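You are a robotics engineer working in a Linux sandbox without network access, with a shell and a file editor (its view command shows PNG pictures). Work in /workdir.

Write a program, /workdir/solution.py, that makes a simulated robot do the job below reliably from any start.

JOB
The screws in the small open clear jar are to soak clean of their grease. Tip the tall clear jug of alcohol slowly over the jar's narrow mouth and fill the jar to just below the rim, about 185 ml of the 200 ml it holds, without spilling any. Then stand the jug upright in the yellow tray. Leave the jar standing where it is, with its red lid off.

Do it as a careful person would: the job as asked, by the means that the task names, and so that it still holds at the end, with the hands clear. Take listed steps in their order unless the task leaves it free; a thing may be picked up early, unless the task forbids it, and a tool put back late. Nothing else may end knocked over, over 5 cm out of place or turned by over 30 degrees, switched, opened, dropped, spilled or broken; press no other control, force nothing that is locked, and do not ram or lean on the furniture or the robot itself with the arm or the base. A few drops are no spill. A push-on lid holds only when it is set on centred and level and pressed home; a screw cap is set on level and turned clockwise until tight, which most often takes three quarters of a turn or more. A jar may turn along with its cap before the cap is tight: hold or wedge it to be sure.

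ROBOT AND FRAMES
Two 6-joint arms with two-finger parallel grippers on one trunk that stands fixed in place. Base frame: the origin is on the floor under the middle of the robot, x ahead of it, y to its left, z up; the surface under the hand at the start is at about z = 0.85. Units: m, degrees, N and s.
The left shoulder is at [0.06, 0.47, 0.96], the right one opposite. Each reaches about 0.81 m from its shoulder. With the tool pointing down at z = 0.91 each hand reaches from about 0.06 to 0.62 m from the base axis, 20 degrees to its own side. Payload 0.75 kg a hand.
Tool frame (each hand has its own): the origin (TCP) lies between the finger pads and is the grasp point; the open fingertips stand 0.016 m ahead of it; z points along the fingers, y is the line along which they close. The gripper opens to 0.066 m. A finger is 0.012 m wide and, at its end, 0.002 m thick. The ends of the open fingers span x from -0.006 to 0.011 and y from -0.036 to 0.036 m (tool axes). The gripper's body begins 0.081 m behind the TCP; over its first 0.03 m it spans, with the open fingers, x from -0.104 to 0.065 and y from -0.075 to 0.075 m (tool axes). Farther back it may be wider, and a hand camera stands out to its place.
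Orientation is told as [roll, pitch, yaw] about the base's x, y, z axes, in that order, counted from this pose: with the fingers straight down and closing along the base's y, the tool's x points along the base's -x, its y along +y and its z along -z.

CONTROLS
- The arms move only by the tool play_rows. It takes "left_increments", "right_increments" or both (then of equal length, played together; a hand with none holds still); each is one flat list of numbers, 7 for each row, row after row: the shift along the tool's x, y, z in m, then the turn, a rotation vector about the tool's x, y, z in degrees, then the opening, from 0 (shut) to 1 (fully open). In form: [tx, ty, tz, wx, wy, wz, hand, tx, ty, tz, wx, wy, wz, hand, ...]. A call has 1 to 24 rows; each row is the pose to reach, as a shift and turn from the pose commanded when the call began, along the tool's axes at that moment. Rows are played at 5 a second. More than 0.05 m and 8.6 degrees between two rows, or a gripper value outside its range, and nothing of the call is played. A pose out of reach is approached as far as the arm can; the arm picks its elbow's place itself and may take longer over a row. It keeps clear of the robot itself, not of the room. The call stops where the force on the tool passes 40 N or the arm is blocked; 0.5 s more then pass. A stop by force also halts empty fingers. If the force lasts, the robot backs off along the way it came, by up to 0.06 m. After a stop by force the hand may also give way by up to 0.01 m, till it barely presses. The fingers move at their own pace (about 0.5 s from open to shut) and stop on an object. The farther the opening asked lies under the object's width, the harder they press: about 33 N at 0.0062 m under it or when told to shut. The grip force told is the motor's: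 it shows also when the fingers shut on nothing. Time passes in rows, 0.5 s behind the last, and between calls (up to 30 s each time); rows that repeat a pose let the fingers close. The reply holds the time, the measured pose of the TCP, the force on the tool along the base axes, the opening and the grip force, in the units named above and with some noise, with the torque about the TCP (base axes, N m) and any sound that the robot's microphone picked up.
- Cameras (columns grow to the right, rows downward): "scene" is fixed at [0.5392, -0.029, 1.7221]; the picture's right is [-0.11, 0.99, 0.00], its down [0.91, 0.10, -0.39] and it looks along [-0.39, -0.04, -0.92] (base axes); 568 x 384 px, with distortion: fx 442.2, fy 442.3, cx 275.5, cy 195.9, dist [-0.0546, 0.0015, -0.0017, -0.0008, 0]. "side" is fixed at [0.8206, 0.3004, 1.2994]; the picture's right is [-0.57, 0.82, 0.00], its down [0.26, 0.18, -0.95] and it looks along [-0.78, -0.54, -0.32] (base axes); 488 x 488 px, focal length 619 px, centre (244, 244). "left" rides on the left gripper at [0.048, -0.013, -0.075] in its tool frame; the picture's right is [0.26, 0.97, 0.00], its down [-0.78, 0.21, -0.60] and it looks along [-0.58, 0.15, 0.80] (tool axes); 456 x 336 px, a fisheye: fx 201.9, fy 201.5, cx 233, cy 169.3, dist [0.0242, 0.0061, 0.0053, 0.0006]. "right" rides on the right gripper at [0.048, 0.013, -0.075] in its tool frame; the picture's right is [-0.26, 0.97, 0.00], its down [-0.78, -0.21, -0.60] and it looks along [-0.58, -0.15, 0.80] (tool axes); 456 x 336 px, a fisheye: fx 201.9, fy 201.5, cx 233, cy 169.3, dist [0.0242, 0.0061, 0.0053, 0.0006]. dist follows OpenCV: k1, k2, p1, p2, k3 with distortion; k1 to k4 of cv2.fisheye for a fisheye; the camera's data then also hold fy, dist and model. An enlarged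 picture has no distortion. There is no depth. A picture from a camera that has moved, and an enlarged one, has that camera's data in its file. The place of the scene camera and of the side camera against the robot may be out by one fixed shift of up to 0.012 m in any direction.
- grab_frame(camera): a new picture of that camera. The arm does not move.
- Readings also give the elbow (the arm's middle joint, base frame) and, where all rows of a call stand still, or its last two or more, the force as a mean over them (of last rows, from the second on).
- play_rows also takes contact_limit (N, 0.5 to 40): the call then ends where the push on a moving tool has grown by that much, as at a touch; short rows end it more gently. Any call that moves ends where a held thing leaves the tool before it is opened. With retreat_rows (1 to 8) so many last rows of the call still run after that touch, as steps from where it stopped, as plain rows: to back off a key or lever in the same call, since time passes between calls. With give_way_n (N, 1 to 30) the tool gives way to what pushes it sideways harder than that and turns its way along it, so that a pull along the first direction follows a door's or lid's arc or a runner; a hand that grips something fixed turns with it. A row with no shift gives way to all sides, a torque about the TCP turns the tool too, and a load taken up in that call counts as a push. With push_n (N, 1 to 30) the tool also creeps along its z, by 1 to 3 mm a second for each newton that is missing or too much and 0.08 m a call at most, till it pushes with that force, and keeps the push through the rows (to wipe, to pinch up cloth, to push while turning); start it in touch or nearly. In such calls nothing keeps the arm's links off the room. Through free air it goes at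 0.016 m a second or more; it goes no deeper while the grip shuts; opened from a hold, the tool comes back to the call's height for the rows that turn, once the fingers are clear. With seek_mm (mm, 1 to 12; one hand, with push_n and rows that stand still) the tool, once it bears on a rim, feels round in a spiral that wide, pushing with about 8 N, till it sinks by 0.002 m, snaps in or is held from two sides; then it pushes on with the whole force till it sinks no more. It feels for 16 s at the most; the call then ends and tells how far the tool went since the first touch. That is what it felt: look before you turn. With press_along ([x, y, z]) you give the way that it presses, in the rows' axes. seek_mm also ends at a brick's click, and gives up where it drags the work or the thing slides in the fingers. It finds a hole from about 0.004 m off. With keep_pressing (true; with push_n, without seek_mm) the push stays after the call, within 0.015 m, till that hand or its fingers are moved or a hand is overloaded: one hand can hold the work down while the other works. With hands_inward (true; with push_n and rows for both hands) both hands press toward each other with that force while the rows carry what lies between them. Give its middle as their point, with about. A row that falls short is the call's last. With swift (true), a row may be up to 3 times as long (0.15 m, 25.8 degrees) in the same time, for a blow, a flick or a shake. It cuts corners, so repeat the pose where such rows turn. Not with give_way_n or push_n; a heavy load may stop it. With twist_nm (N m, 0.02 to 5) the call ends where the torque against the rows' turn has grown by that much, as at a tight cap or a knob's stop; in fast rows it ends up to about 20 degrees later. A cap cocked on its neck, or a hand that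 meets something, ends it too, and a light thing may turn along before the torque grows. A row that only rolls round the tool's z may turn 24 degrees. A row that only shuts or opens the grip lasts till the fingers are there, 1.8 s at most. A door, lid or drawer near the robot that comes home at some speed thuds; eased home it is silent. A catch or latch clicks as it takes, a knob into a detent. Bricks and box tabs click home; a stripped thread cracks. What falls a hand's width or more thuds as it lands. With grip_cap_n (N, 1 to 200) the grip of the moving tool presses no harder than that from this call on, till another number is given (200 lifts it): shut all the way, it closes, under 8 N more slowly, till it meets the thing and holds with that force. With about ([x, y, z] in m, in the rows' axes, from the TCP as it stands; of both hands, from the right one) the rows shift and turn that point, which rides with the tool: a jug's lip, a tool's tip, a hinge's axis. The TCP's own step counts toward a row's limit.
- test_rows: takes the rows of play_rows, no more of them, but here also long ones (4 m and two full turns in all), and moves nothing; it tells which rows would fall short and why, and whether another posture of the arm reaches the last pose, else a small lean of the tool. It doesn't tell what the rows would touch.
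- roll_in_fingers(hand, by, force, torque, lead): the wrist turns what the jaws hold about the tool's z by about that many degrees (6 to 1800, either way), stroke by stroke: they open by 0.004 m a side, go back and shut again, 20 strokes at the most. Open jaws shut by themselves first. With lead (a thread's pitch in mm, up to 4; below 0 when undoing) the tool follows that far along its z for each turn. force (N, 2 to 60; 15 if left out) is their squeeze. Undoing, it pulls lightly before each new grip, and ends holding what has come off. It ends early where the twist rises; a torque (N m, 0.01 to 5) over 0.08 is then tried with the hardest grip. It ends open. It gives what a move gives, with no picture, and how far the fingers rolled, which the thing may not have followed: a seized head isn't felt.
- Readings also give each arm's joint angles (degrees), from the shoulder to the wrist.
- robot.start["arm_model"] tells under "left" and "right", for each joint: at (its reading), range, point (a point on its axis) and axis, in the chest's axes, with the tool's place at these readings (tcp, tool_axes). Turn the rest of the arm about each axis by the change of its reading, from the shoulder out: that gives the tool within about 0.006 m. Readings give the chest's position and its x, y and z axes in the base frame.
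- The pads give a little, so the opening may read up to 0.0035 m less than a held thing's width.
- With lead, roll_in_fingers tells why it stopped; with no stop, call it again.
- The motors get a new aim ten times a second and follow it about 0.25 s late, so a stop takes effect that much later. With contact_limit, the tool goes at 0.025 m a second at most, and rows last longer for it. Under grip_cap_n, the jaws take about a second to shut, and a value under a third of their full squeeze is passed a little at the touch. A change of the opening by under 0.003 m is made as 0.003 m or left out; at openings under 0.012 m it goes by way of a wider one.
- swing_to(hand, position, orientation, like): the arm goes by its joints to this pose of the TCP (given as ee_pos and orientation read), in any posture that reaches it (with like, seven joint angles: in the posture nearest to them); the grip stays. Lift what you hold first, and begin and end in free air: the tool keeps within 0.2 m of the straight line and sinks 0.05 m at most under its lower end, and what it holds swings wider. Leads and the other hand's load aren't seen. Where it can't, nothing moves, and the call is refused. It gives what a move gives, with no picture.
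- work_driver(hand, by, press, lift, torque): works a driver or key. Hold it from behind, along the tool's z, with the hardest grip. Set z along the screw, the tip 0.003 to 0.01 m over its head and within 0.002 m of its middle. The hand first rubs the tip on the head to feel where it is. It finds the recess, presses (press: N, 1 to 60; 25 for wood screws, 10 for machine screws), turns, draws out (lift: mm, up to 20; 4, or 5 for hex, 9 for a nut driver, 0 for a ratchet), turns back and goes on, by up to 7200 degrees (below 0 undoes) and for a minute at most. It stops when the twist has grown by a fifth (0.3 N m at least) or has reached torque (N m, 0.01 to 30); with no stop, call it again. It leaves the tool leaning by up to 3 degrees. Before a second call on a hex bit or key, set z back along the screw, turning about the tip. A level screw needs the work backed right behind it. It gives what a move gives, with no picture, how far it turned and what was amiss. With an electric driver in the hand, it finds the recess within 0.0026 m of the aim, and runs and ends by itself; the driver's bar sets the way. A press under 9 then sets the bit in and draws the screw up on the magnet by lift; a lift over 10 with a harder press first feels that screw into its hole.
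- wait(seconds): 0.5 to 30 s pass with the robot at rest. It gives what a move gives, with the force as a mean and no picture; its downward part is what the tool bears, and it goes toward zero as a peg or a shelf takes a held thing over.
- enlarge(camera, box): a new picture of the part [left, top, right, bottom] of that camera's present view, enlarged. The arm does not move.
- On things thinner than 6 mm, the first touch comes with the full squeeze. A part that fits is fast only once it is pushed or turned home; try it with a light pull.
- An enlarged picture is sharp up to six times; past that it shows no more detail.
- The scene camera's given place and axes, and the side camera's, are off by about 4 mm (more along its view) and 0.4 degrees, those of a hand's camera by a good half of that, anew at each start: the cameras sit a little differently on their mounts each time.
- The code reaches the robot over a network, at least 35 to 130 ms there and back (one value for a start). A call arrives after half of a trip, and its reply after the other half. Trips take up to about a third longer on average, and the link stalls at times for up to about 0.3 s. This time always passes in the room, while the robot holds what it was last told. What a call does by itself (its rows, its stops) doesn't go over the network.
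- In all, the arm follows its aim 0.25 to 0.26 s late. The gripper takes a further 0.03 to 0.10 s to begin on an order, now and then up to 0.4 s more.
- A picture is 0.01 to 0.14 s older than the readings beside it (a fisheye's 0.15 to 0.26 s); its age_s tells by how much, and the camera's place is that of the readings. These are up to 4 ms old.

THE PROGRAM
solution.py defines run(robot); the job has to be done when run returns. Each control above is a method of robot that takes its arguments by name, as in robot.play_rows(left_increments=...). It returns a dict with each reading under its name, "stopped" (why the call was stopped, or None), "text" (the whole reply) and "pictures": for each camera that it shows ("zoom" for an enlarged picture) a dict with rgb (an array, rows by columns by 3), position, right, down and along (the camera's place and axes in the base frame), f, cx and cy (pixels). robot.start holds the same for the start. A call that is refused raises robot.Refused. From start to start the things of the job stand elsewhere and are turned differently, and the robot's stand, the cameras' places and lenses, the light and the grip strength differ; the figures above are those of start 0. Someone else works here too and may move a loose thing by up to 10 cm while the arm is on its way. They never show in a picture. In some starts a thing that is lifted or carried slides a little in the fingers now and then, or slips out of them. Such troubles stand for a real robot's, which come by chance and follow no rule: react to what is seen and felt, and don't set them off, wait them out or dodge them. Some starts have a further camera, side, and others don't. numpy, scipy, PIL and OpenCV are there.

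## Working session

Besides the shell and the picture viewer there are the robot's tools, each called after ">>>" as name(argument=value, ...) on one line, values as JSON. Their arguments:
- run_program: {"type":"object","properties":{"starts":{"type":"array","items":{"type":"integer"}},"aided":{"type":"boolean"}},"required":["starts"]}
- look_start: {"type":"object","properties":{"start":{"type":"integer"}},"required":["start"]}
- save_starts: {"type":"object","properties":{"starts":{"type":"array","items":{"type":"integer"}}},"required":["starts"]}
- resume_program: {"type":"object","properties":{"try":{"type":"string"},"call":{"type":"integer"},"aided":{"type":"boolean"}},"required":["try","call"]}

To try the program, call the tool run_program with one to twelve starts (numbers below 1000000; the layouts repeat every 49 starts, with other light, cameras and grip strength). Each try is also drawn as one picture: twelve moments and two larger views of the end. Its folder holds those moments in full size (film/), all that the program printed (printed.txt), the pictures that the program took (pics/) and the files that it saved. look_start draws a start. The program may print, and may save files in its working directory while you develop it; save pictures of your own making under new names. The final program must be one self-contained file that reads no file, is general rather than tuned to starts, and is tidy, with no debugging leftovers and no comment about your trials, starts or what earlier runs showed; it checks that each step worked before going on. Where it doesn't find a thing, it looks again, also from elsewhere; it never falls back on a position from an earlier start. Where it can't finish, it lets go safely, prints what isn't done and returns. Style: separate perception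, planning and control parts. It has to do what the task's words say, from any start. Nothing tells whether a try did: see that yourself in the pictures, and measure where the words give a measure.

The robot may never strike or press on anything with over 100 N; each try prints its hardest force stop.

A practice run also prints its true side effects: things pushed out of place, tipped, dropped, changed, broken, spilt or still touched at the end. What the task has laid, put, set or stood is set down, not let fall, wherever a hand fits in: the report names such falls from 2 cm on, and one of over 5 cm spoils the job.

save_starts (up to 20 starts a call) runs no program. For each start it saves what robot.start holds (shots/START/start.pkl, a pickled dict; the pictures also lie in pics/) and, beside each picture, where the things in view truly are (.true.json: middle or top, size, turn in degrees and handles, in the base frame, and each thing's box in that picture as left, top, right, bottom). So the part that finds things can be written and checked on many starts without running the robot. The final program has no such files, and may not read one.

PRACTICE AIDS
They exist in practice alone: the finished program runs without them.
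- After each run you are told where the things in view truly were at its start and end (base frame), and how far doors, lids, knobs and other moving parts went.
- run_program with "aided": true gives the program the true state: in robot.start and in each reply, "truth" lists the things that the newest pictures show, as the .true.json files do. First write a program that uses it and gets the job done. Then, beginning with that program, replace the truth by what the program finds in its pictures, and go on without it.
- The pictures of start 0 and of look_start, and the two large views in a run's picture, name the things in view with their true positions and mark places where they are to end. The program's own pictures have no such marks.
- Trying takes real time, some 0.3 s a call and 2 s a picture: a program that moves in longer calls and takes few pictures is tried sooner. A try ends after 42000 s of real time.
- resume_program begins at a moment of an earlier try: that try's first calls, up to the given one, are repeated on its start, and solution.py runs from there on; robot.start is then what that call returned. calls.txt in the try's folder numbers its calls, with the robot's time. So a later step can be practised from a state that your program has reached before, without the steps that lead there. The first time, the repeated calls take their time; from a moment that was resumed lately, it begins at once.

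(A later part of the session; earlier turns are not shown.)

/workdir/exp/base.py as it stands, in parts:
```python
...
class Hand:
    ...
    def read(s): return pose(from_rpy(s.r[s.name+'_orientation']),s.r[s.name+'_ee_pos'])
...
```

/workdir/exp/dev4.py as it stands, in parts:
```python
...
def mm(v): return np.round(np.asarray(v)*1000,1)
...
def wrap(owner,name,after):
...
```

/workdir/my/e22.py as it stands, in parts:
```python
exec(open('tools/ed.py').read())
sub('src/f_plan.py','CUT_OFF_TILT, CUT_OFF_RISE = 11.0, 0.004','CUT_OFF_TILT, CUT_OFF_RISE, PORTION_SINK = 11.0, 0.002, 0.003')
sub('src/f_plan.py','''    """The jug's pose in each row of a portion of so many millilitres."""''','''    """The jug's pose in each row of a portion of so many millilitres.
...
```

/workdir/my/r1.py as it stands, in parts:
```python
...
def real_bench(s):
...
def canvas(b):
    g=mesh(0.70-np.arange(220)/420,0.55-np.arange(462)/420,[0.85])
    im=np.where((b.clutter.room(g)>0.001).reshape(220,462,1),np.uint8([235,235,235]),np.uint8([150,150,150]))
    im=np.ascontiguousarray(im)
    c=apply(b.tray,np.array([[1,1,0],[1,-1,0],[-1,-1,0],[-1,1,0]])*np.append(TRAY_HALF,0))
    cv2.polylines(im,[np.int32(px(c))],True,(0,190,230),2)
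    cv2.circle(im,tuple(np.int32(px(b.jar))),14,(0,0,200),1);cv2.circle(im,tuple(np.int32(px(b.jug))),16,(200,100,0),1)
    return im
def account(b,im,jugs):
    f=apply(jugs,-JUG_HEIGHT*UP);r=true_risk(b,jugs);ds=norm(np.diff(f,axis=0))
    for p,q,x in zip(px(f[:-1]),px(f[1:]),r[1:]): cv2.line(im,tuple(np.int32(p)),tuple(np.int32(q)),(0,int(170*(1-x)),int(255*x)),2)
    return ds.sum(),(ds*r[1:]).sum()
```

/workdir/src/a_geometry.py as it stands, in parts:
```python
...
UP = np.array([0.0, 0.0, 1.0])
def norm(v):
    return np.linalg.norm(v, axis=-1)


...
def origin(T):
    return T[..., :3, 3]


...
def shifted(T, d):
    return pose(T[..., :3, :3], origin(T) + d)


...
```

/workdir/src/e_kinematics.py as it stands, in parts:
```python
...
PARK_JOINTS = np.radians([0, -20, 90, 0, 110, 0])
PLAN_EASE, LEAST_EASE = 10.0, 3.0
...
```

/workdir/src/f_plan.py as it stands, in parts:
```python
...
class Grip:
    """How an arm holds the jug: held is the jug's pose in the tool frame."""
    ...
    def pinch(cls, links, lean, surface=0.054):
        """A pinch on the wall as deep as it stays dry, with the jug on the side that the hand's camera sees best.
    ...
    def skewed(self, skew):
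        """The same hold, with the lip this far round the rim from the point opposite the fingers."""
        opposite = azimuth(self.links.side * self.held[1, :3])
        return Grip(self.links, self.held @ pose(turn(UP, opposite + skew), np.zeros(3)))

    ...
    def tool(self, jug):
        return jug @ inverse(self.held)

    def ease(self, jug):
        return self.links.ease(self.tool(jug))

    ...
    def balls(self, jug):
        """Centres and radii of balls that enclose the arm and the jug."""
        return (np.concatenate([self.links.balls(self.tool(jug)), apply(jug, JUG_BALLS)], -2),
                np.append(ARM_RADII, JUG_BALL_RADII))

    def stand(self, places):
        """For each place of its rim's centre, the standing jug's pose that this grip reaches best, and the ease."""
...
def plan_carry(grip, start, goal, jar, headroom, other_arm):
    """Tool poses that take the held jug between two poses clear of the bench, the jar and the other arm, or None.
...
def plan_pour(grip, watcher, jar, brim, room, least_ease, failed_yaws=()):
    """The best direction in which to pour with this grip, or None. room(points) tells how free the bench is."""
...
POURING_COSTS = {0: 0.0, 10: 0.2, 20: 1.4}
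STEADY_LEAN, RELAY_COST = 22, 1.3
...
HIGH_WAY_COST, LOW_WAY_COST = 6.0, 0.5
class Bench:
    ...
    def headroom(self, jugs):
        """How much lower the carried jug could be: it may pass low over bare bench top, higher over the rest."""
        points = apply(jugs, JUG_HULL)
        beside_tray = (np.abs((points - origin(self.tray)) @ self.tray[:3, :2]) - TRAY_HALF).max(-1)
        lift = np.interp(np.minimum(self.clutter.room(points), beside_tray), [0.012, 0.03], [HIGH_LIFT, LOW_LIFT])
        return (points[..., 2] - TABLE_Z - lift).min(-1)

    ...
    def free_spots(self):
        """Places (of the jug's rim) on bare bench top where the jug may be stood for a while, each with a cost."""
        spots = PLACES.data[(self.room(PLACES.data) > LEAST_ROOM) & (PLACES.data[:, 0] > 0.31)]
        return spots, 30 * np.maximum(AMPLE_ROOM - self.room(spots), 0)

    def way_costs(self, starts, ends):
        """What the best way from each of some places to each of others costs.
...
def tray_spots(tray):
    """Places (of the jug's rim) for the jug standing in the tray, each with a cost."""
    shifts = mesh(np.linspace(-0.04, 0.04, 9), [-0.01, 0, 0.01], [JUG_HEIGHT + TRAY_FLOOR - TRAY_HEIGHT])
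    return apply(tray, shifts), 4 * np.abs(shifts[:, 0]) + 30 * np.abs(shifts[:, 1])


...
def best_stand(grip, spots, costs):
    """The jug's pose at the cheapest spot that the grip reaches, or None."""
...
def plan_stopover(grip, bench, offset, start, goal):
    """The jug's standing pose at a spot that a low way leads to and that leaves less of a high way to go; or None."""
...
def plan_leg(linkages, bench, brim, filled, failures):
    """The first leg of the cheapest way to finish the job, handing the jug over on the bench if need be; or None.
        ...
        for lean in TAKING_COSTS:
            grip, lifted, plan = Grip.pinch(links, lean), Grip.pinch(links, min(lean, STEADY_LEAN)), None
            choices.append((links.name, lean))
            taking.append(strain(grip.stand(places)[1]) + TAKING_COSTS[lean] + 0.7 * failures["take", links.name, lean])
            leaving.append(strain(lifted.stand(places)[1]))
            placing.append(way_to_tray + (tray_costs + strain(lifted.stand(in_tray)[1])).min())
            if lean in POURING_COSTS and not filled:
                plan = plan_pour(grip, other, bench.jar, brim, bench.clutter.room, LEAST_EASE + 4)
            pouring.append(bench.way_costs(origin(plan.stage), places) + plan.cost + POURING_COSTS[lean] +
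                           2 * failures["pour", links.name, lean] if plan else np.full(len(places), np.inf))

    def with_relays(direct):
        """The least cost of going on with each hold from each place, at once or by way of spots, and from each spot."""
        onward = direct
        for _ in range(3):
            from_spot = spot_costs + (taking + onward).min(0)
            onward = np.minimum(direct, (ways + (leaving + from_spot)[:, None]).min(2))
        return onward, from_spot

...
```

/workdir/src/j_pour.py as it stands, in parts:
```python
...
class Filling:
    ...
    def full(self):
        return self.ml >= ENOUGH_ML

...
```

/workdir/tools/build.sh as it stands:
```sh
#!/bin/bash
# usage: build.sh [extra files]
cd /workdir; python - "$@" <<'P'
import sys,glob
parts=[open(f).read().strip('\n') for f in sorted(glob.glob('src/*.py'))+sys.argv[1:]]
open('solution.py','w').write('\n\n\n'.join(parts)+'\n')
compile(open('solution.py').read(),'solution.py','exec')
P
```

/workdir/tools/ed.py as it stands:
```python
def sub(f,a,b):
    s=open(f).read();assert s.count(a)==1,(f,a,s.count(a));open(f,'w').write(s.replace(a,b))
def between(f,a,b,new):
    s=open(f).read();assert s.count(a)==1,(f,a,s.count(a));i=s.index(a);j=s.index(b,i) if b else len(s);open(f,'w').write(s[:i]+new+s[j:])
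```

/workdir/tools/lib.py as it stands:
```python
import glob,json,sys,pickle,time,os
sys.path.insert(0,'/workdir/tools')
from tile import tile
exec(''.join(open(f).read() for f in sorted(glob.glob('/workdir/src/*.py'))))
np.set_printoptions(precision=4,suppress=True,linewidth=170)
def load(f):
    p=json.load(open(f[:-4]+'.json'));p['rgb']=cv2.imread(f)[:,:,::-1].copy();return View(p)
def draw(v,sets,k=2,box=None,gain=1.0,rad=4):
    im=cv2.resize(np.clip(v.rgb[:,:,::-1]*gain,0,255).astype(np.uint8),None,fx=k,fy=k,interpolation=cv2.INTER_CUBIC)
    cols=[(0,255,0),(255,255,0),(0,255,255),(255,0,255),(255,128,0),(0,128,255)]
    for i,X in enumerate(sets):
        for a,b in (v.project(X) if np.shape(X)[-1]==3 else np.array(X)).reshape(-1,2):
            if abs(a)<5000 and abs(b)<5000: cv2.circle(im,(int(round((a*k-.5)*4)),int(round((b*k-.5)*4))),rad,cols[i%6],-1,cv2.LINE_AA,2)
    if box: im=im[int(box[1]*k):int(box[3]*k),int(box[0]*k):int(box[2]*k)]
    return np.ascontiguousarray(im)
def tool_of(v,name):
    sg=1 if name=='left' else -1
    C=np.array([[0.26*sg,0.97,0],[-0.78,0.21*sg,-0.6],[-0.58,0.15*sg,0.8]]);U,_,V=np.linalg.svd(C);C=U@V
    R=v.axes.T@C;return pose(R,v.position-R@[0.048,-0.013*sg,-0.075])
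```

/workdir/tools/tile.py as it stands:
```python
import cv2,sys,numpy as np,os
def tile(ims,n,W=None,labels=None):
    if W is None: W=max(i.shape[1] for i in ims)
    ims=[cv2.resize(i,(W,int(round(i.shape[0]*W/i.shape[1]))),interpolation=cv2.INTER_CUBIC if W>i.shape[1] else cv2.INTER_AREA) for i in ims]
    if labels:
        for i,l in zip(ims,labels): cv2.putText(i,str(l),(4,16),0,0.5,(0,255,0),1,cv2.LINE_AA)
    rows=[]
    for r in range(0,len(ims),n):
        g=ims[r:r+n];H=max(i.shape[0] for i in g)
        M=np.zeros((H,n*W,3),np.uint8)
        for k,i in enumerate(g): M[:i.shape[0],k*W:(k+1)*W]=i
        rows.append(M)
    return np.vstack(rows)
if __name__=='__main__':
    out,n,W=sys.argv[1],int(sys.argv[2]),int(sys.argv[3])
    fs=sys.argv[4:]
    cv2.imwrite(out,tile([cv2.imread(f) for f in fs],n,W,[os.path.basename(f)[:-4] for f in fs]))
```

View /workdir/my/a.png

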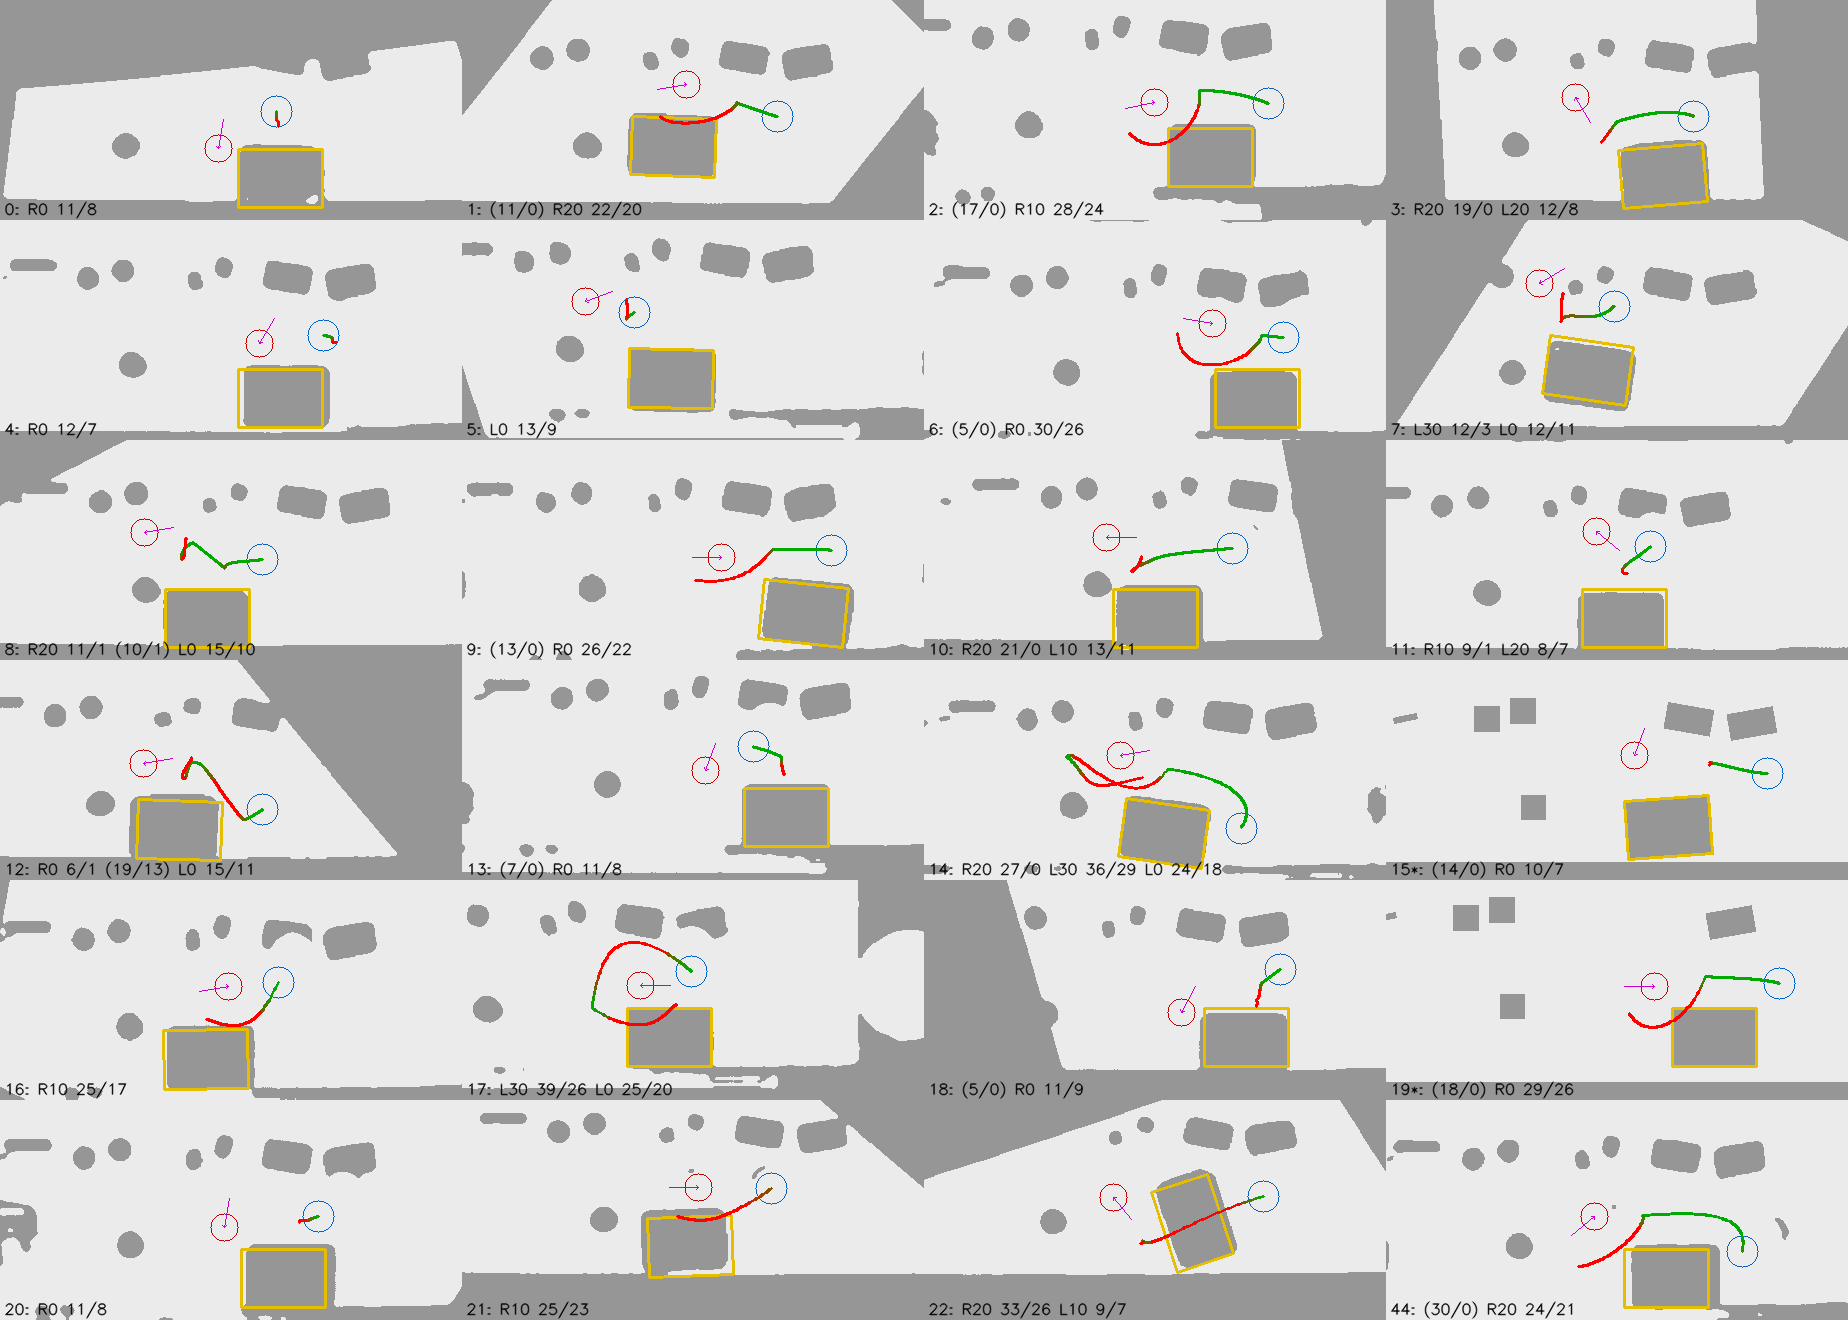

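```bash
cd /workdir && cat > my/r3.py <<'E'
import os
_l=open('tools/lib.py').read()
exec(open('my/r1.py').read())
if os.environ.get('OLD'): exec(''.join(open(f).read() for f in sorted(glob.glob('/workdir/old/src_021/*.py'))));plan_stopover=lambda *a:None
for s in map(int,sys.argv[1:]):
    b=real_bench(s);hov=lambda j: shifted(j,-b.headroom(j)*UP);filled=False;txt='';T=0;im=canvas(b);R=0
    def go(g,A,B,park):
        global R
        w=plan_carry(g,A,B,b.jar,b.headroom,park)
        if w is None: return 'XXX'
        R+=account(b,im,w@g.held)[1];e=g.links.ease(w).min()
        return '' if e>6 else f'!{e:.0f}'
    for k in range(7):
        t0=time.process_time();leg=plan_leg(list(LK.values()),b,52,filled,Counter());T=max(T,time.process_time()-t0)
        if leg is None: txt+=' NONE';break
        g=Grip.pinch(LK[leg.name],leg.lean);o=LK['left' if leg.name=='right' else 'right'];park=o.balls(o.tool(PARK_JOINTS))
        J,e=g.stand(b.jug);J=hov(J[0]);g=Grip.pinch(LK[leg.name],min(leg.lean,STEADY_LEAN));txt+=f' {leg.name[0].upper()}{leg.lean}e{e[0]:.0f}'
        if leg.pours:
            P=plan_pour(g,o,b.jar,52,b.clutter.room,LEAST_EASE);filled=True
            W=g.tool(J);g=g.skewed(P.skew);J=W@g.held
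            S=plan_stopover(g,b,np.zeros(3),J,P.stage)
            if S is not None: txt+=go(g,J,hov(S),park);J=hov(S)
            txt+=go(g,J,P.stage,park)+f'P{P.cost:.1f}';J=P.stage
        G=best_stand(g,*tray_spots(b.tray)) if leg.to_tray else best_stand(g,b.free_spots()[0],leg.spot_costs)
        txt+=go(g,J,hov(G),park)+('T' if leg.to_tray else 's')+f'{min(g.ease(G),99):.0f}'
        b.jug=origin(G)
        if leg.to_tray: break
    print(s,txt,f'r{R*100:.0f} t{T:.1f}',flush=True)
E
(OLD=1 timeout 570 python my/r3.py $(seq 0 48) > my/old.txt 2>&1 &) ; timeout 570 python my/r3.py $(seq 0 48) > my/new.txt 2>&1; sleep 5; paste -d'|' my/old.txt my/new.txt | awk -F'|' '{printf "%-72s|%s\n",$1,$2}'
```

```text
0  R10e31P0.5T50 r49 t1.0                                               |0  R0e26P0.8T54 r22 t1.2
1  R20e40P2.1T36 r32 t0.9                                               |1  R20e40P2.1T36 r32 t1.0
2  R10e53P1.7T51 r49 t1.2                                               |2  R10e53P1.7T51 r46 t1.4
3  R20e40s32 L0e31P0.5s44 R20e19T38 r54 t0.8                            |3  R20e40s35 L20e22P0.4T37 r24 t0.9
4  R0e40P0.4T53 r29 t1.2                                                |4  R0e40P0.4T53 r28 t1.4
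5  L0e25P0.4T40 r34 t1.3                                                |5  L0e25P0.4T40 r33 t1.5
6  R0e44P0.3T42 r49 t1.1                                                |6  R0e44P0.3T42 r52 t1.3
7  L30e9!-11s25 L0e37P1.0T43 r64 t0.8                                   |7  L30e9!-11s44 L0e27P1.0T43 r35 t0.9
8  R20e43s33 L0e13P0.2T48 r35 t1.1                                      |8  R20e43s33 L0e13P0.2T48 r33 t1.3
9  R0e44P0.4T42 r56 t1.1                                                |9  R0e44P0.4T42 r51 t1.2
10  R20e42s28 L10e13P0.7T45 r29 t1.0                                    |10  R20e42s28 L10e13P0.7T45 r28 t1.1
11  R10e26s34 L20e20P1.0T48 r21 t0.9                                    |11  R10e26s34 L20e20P1.0T48 r21 t1.2
12  R0e31s43 L0e14P0.2T52 r44 t0.8                                      |12  R0e31s43 L0e14P0.2T52 r44 t0.9
13  R0e26P0.8T54 r23 t1.3                                               |13  R0e26P0.8T54 r20 t1.5
14  R20e35s38 L30e15!3s28 L0e43P0.6T40 r78 t1.1                         |14  R20e35s38 L30e15!3s39 L0e33P0.6T40 r65 t1.2
15  R0e44P1.3T52 r30 t1.1                                               |15  R0e44P1.3T52 r28 t1.2
16  R10e29P1.7T35 r30 t1.3                                              |16  R10e29P1.7T35 r30 t1.4
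17  L30e13!0s33 L0e47P0.4T40 r57 t1.2                                   |17  L30e13!0s34 L0e43P0.4T40 r57 t1.4
18  R0e39P0.4T54 r21 t1.1                                               |18  R0e39P0.4T54 r20 t1.3
19  R0e44P0.4T53 r57 t1.3                                               |19  R0e44P0.4T53 r48 t1.5
20  R10e53P0.7T50 r52 t1.1                                              |20  R0e40P1.1T54 r24 t1.2
21  R10e36P2.0T37 r34 t0.9                                              |21  R10e36P2.0T37 r33 t1.1
22  R10e52s26 L0e26P0.9s42 R10e10T46 r73 t1.0                           |22  R20e41s35 L10e27P1.0s41 R20e22T46 r53 t1.2
23  R20e39s24 L10e51P0.4T27 r45 t1.2                                    |23  R20e39s24 L10e51P0.4T27 r46 t1.4
24  R20e43P2.0T38 r47 t1.1                                              |24  R20e43P2.0T38 r47 t1.4
25  R10e36P2.6T40 r33 t1.0                                              |25  R10e36P2.6T40 r33 t1.2
26  R0e39P0.4T55 r39 t1.1                                               |26  R0e39P0.4T55 r39 t1.3
27  R10e48P2.0T52 r58 t1.0                                              |27  R10e48P2.0T52 r43 t1.2
28  R20e39s38 L30e15!3s26 L0e33P0.4T40 r97 t1.0                         |28  R20e39s38 L30e15!3s40 L0e10P0.4T40 r35 t1.2
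29  R10e51P2.2T51 r44 t1.2                                              |29  R10e51P2.2T51 r45 t1.4
30  R20e46P1.4T40 r53 t1.1                                              |30  R20e46P1.4T40 r51 t1.3
31  R0e38P0.4T56 r43 t1.3                                               |31  R0e38P0.4T56 r41 t1.5
32  R0e21s32 L30e12!-2s32 L0e47P0.8T39 r72 t0.9                         |32  R0e21s32 L30e12!-2s37 L0e40P0.8T39 r65 t0.9
33  R10e52P0.6T48 r56 t1.0                                              |33  R0e41P1.0T56 r22 t1.2
34  R20e38s28 L10e13!4P0.8!4T54 r61 t1.1                                |34  R30e25s23 L0e15P0.4T42 r32 t1.2
35  R10e29s28 L20e14s26 L0e37P0.5T40 r87 t1.1                           |35  R10e29s28 L20e14s42 L10e49P0.5T50 r55 t1.3
36  R20e30s28 L10e13P0.6T37 r35 t1.1                                    |36  R20e30s28 L10e13P0.6T37 r33 t1.2
37  R10e27s30 L30e21s32 L0e47P0.9T34 r73 t1.1                           |37  R10e27s30 L30e21s38 L0e37P0.9T34 r66 t1.3
38  R20e41s25 L30e16!3s25 L0e37P0.4T41 r82 t1.1                         |38  R20e41s25 L30e16!3s46 L0e18P0.4T41 r37 t1.2
39  L10e16P0.6T51 r29 t0.9                                              |39  L10e16P0.6T51 r29 t1.0
40  R20e44s28 L10e13P0.5T52 r30 t1.0                                    |40  R20e44s28 L10e13P0.5T52 r29 t1.1
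41  R20e41P1.8T40 r43 t1.2                                              |41  R20e41P1.8T40 r39 t1.4
42  R0e40!-0P1.4!-0T53 r26 t0.8                                         |42  R0e40!-0P1.4!-0T53 r24 t0.9
43  R0e26P1.4T54 r28 t1.2                                               |43  R0e26P1.4T54 r28 t1.4
44  R20e33P1.3T38 r64 t1.1                                              |44  R20e33P1.3T38 r44 t1.3
45  R0e36P0.6T50 r42 t1.0                                               |45  R0e36P0.6T50 r39 t1.2
46  R0e28P0.6T46 r21 t1.4                                               |46  R10e46P0.3T40 r55 t1.6
47  R10e51P1.7T47 r49 t1.2                                              |47  R10e51P1.7T47 r48 t1.4
48  R10e51P2.2T51 r55 t1.1                                              |48  R20e41P0.8T38 r51 t1.4
```

```bash
cd /workdir && python - <<'P'
exec(open('tools/ed.py').read())
sub('src/f_plan.py','''            pouring.append(bench.way_costs(origin(plan.stage), places) + plan.cost + POURING_COSTS[lean] +
                           2 * failures["pour", links.name, lean] if plan else np.full(len(places), np.inf))
''','''            cost = np.full(len(places), np.inf)
            if plan:
                rest = leaving[-1] + HIGH_WAY_COST * norm((places - origin(plan.stage))[:, :2])
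                cost = (ways + rest).min(1) + plan.cost + POURING_COSTS[lean] + 2 * failures["pour", links.name, lean]
            pouring.append(cost)
''')
P
(timeout 570 python my/r3.py $(seq 0 24) > my/n1.txt 2>&1 &) ; timeout 570 python my/r3.py $(seq 25 48) > my/n2.txt 2>&1; sleep 8; cat my/n1.txt my/n2.txt > my/new2.txt; paste -d'|' my/new.txt my/new2.txt | sed 's/ t[0-9.]*//g' | awk -F'|' '$1!=$2{printf "%-62s|%s\n",$1,$2}'; wc -l my/new2.txt
```

```text
8  R20e43s33 L0e13P0.2T48 r33                                 |8  R20e43s28 L10e13P0.4T55 r32
28  R20e39s38 L30e15!3s40 L0e10P0.4T40 r35                    |28  R20e39s38 L30e15!3s40 L10e16P0.5T53 r30
34  R30e25s23 L0e15P0.4T42 r32                                |34  R20e38s28 L10e13!4P0.8!4T54 r62
35  R10e29s28 L20e14s42 L10e49P0.5T50 r55                     |35  R10e29s28 L20e14s45 L10e34P0.5T50 r55
46  R10e46P0.3T40 r55                                         |46  R0e28P0.6T46 r21
49 my/new2.txt
```

```bash
cd /workdir && cp -r src old/src_022 && cat >> exp/dev4.py <<'E'
wrap(G,'plan_stopover',lambda r,*a:'none' if r is None else f'{mm(origin(r))}')
E
tools/build.sh exp/dev4.py && awk 'length>120{print NR": "length}' <(cat src/*.py); grep -n "plan_stopover" solution.py | cut -c1-120
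```

```text
1184:def plan_stopover(grip, bench, offset, start, goal):
1609:        stopover = plan_stopover(self.grip, self.bench, self.offset, self.jug(), goal)
2106:wrap(G,'plan_stopover',lambda r,*a:'none' if r is None else f'{mm(origin(r))}')
```

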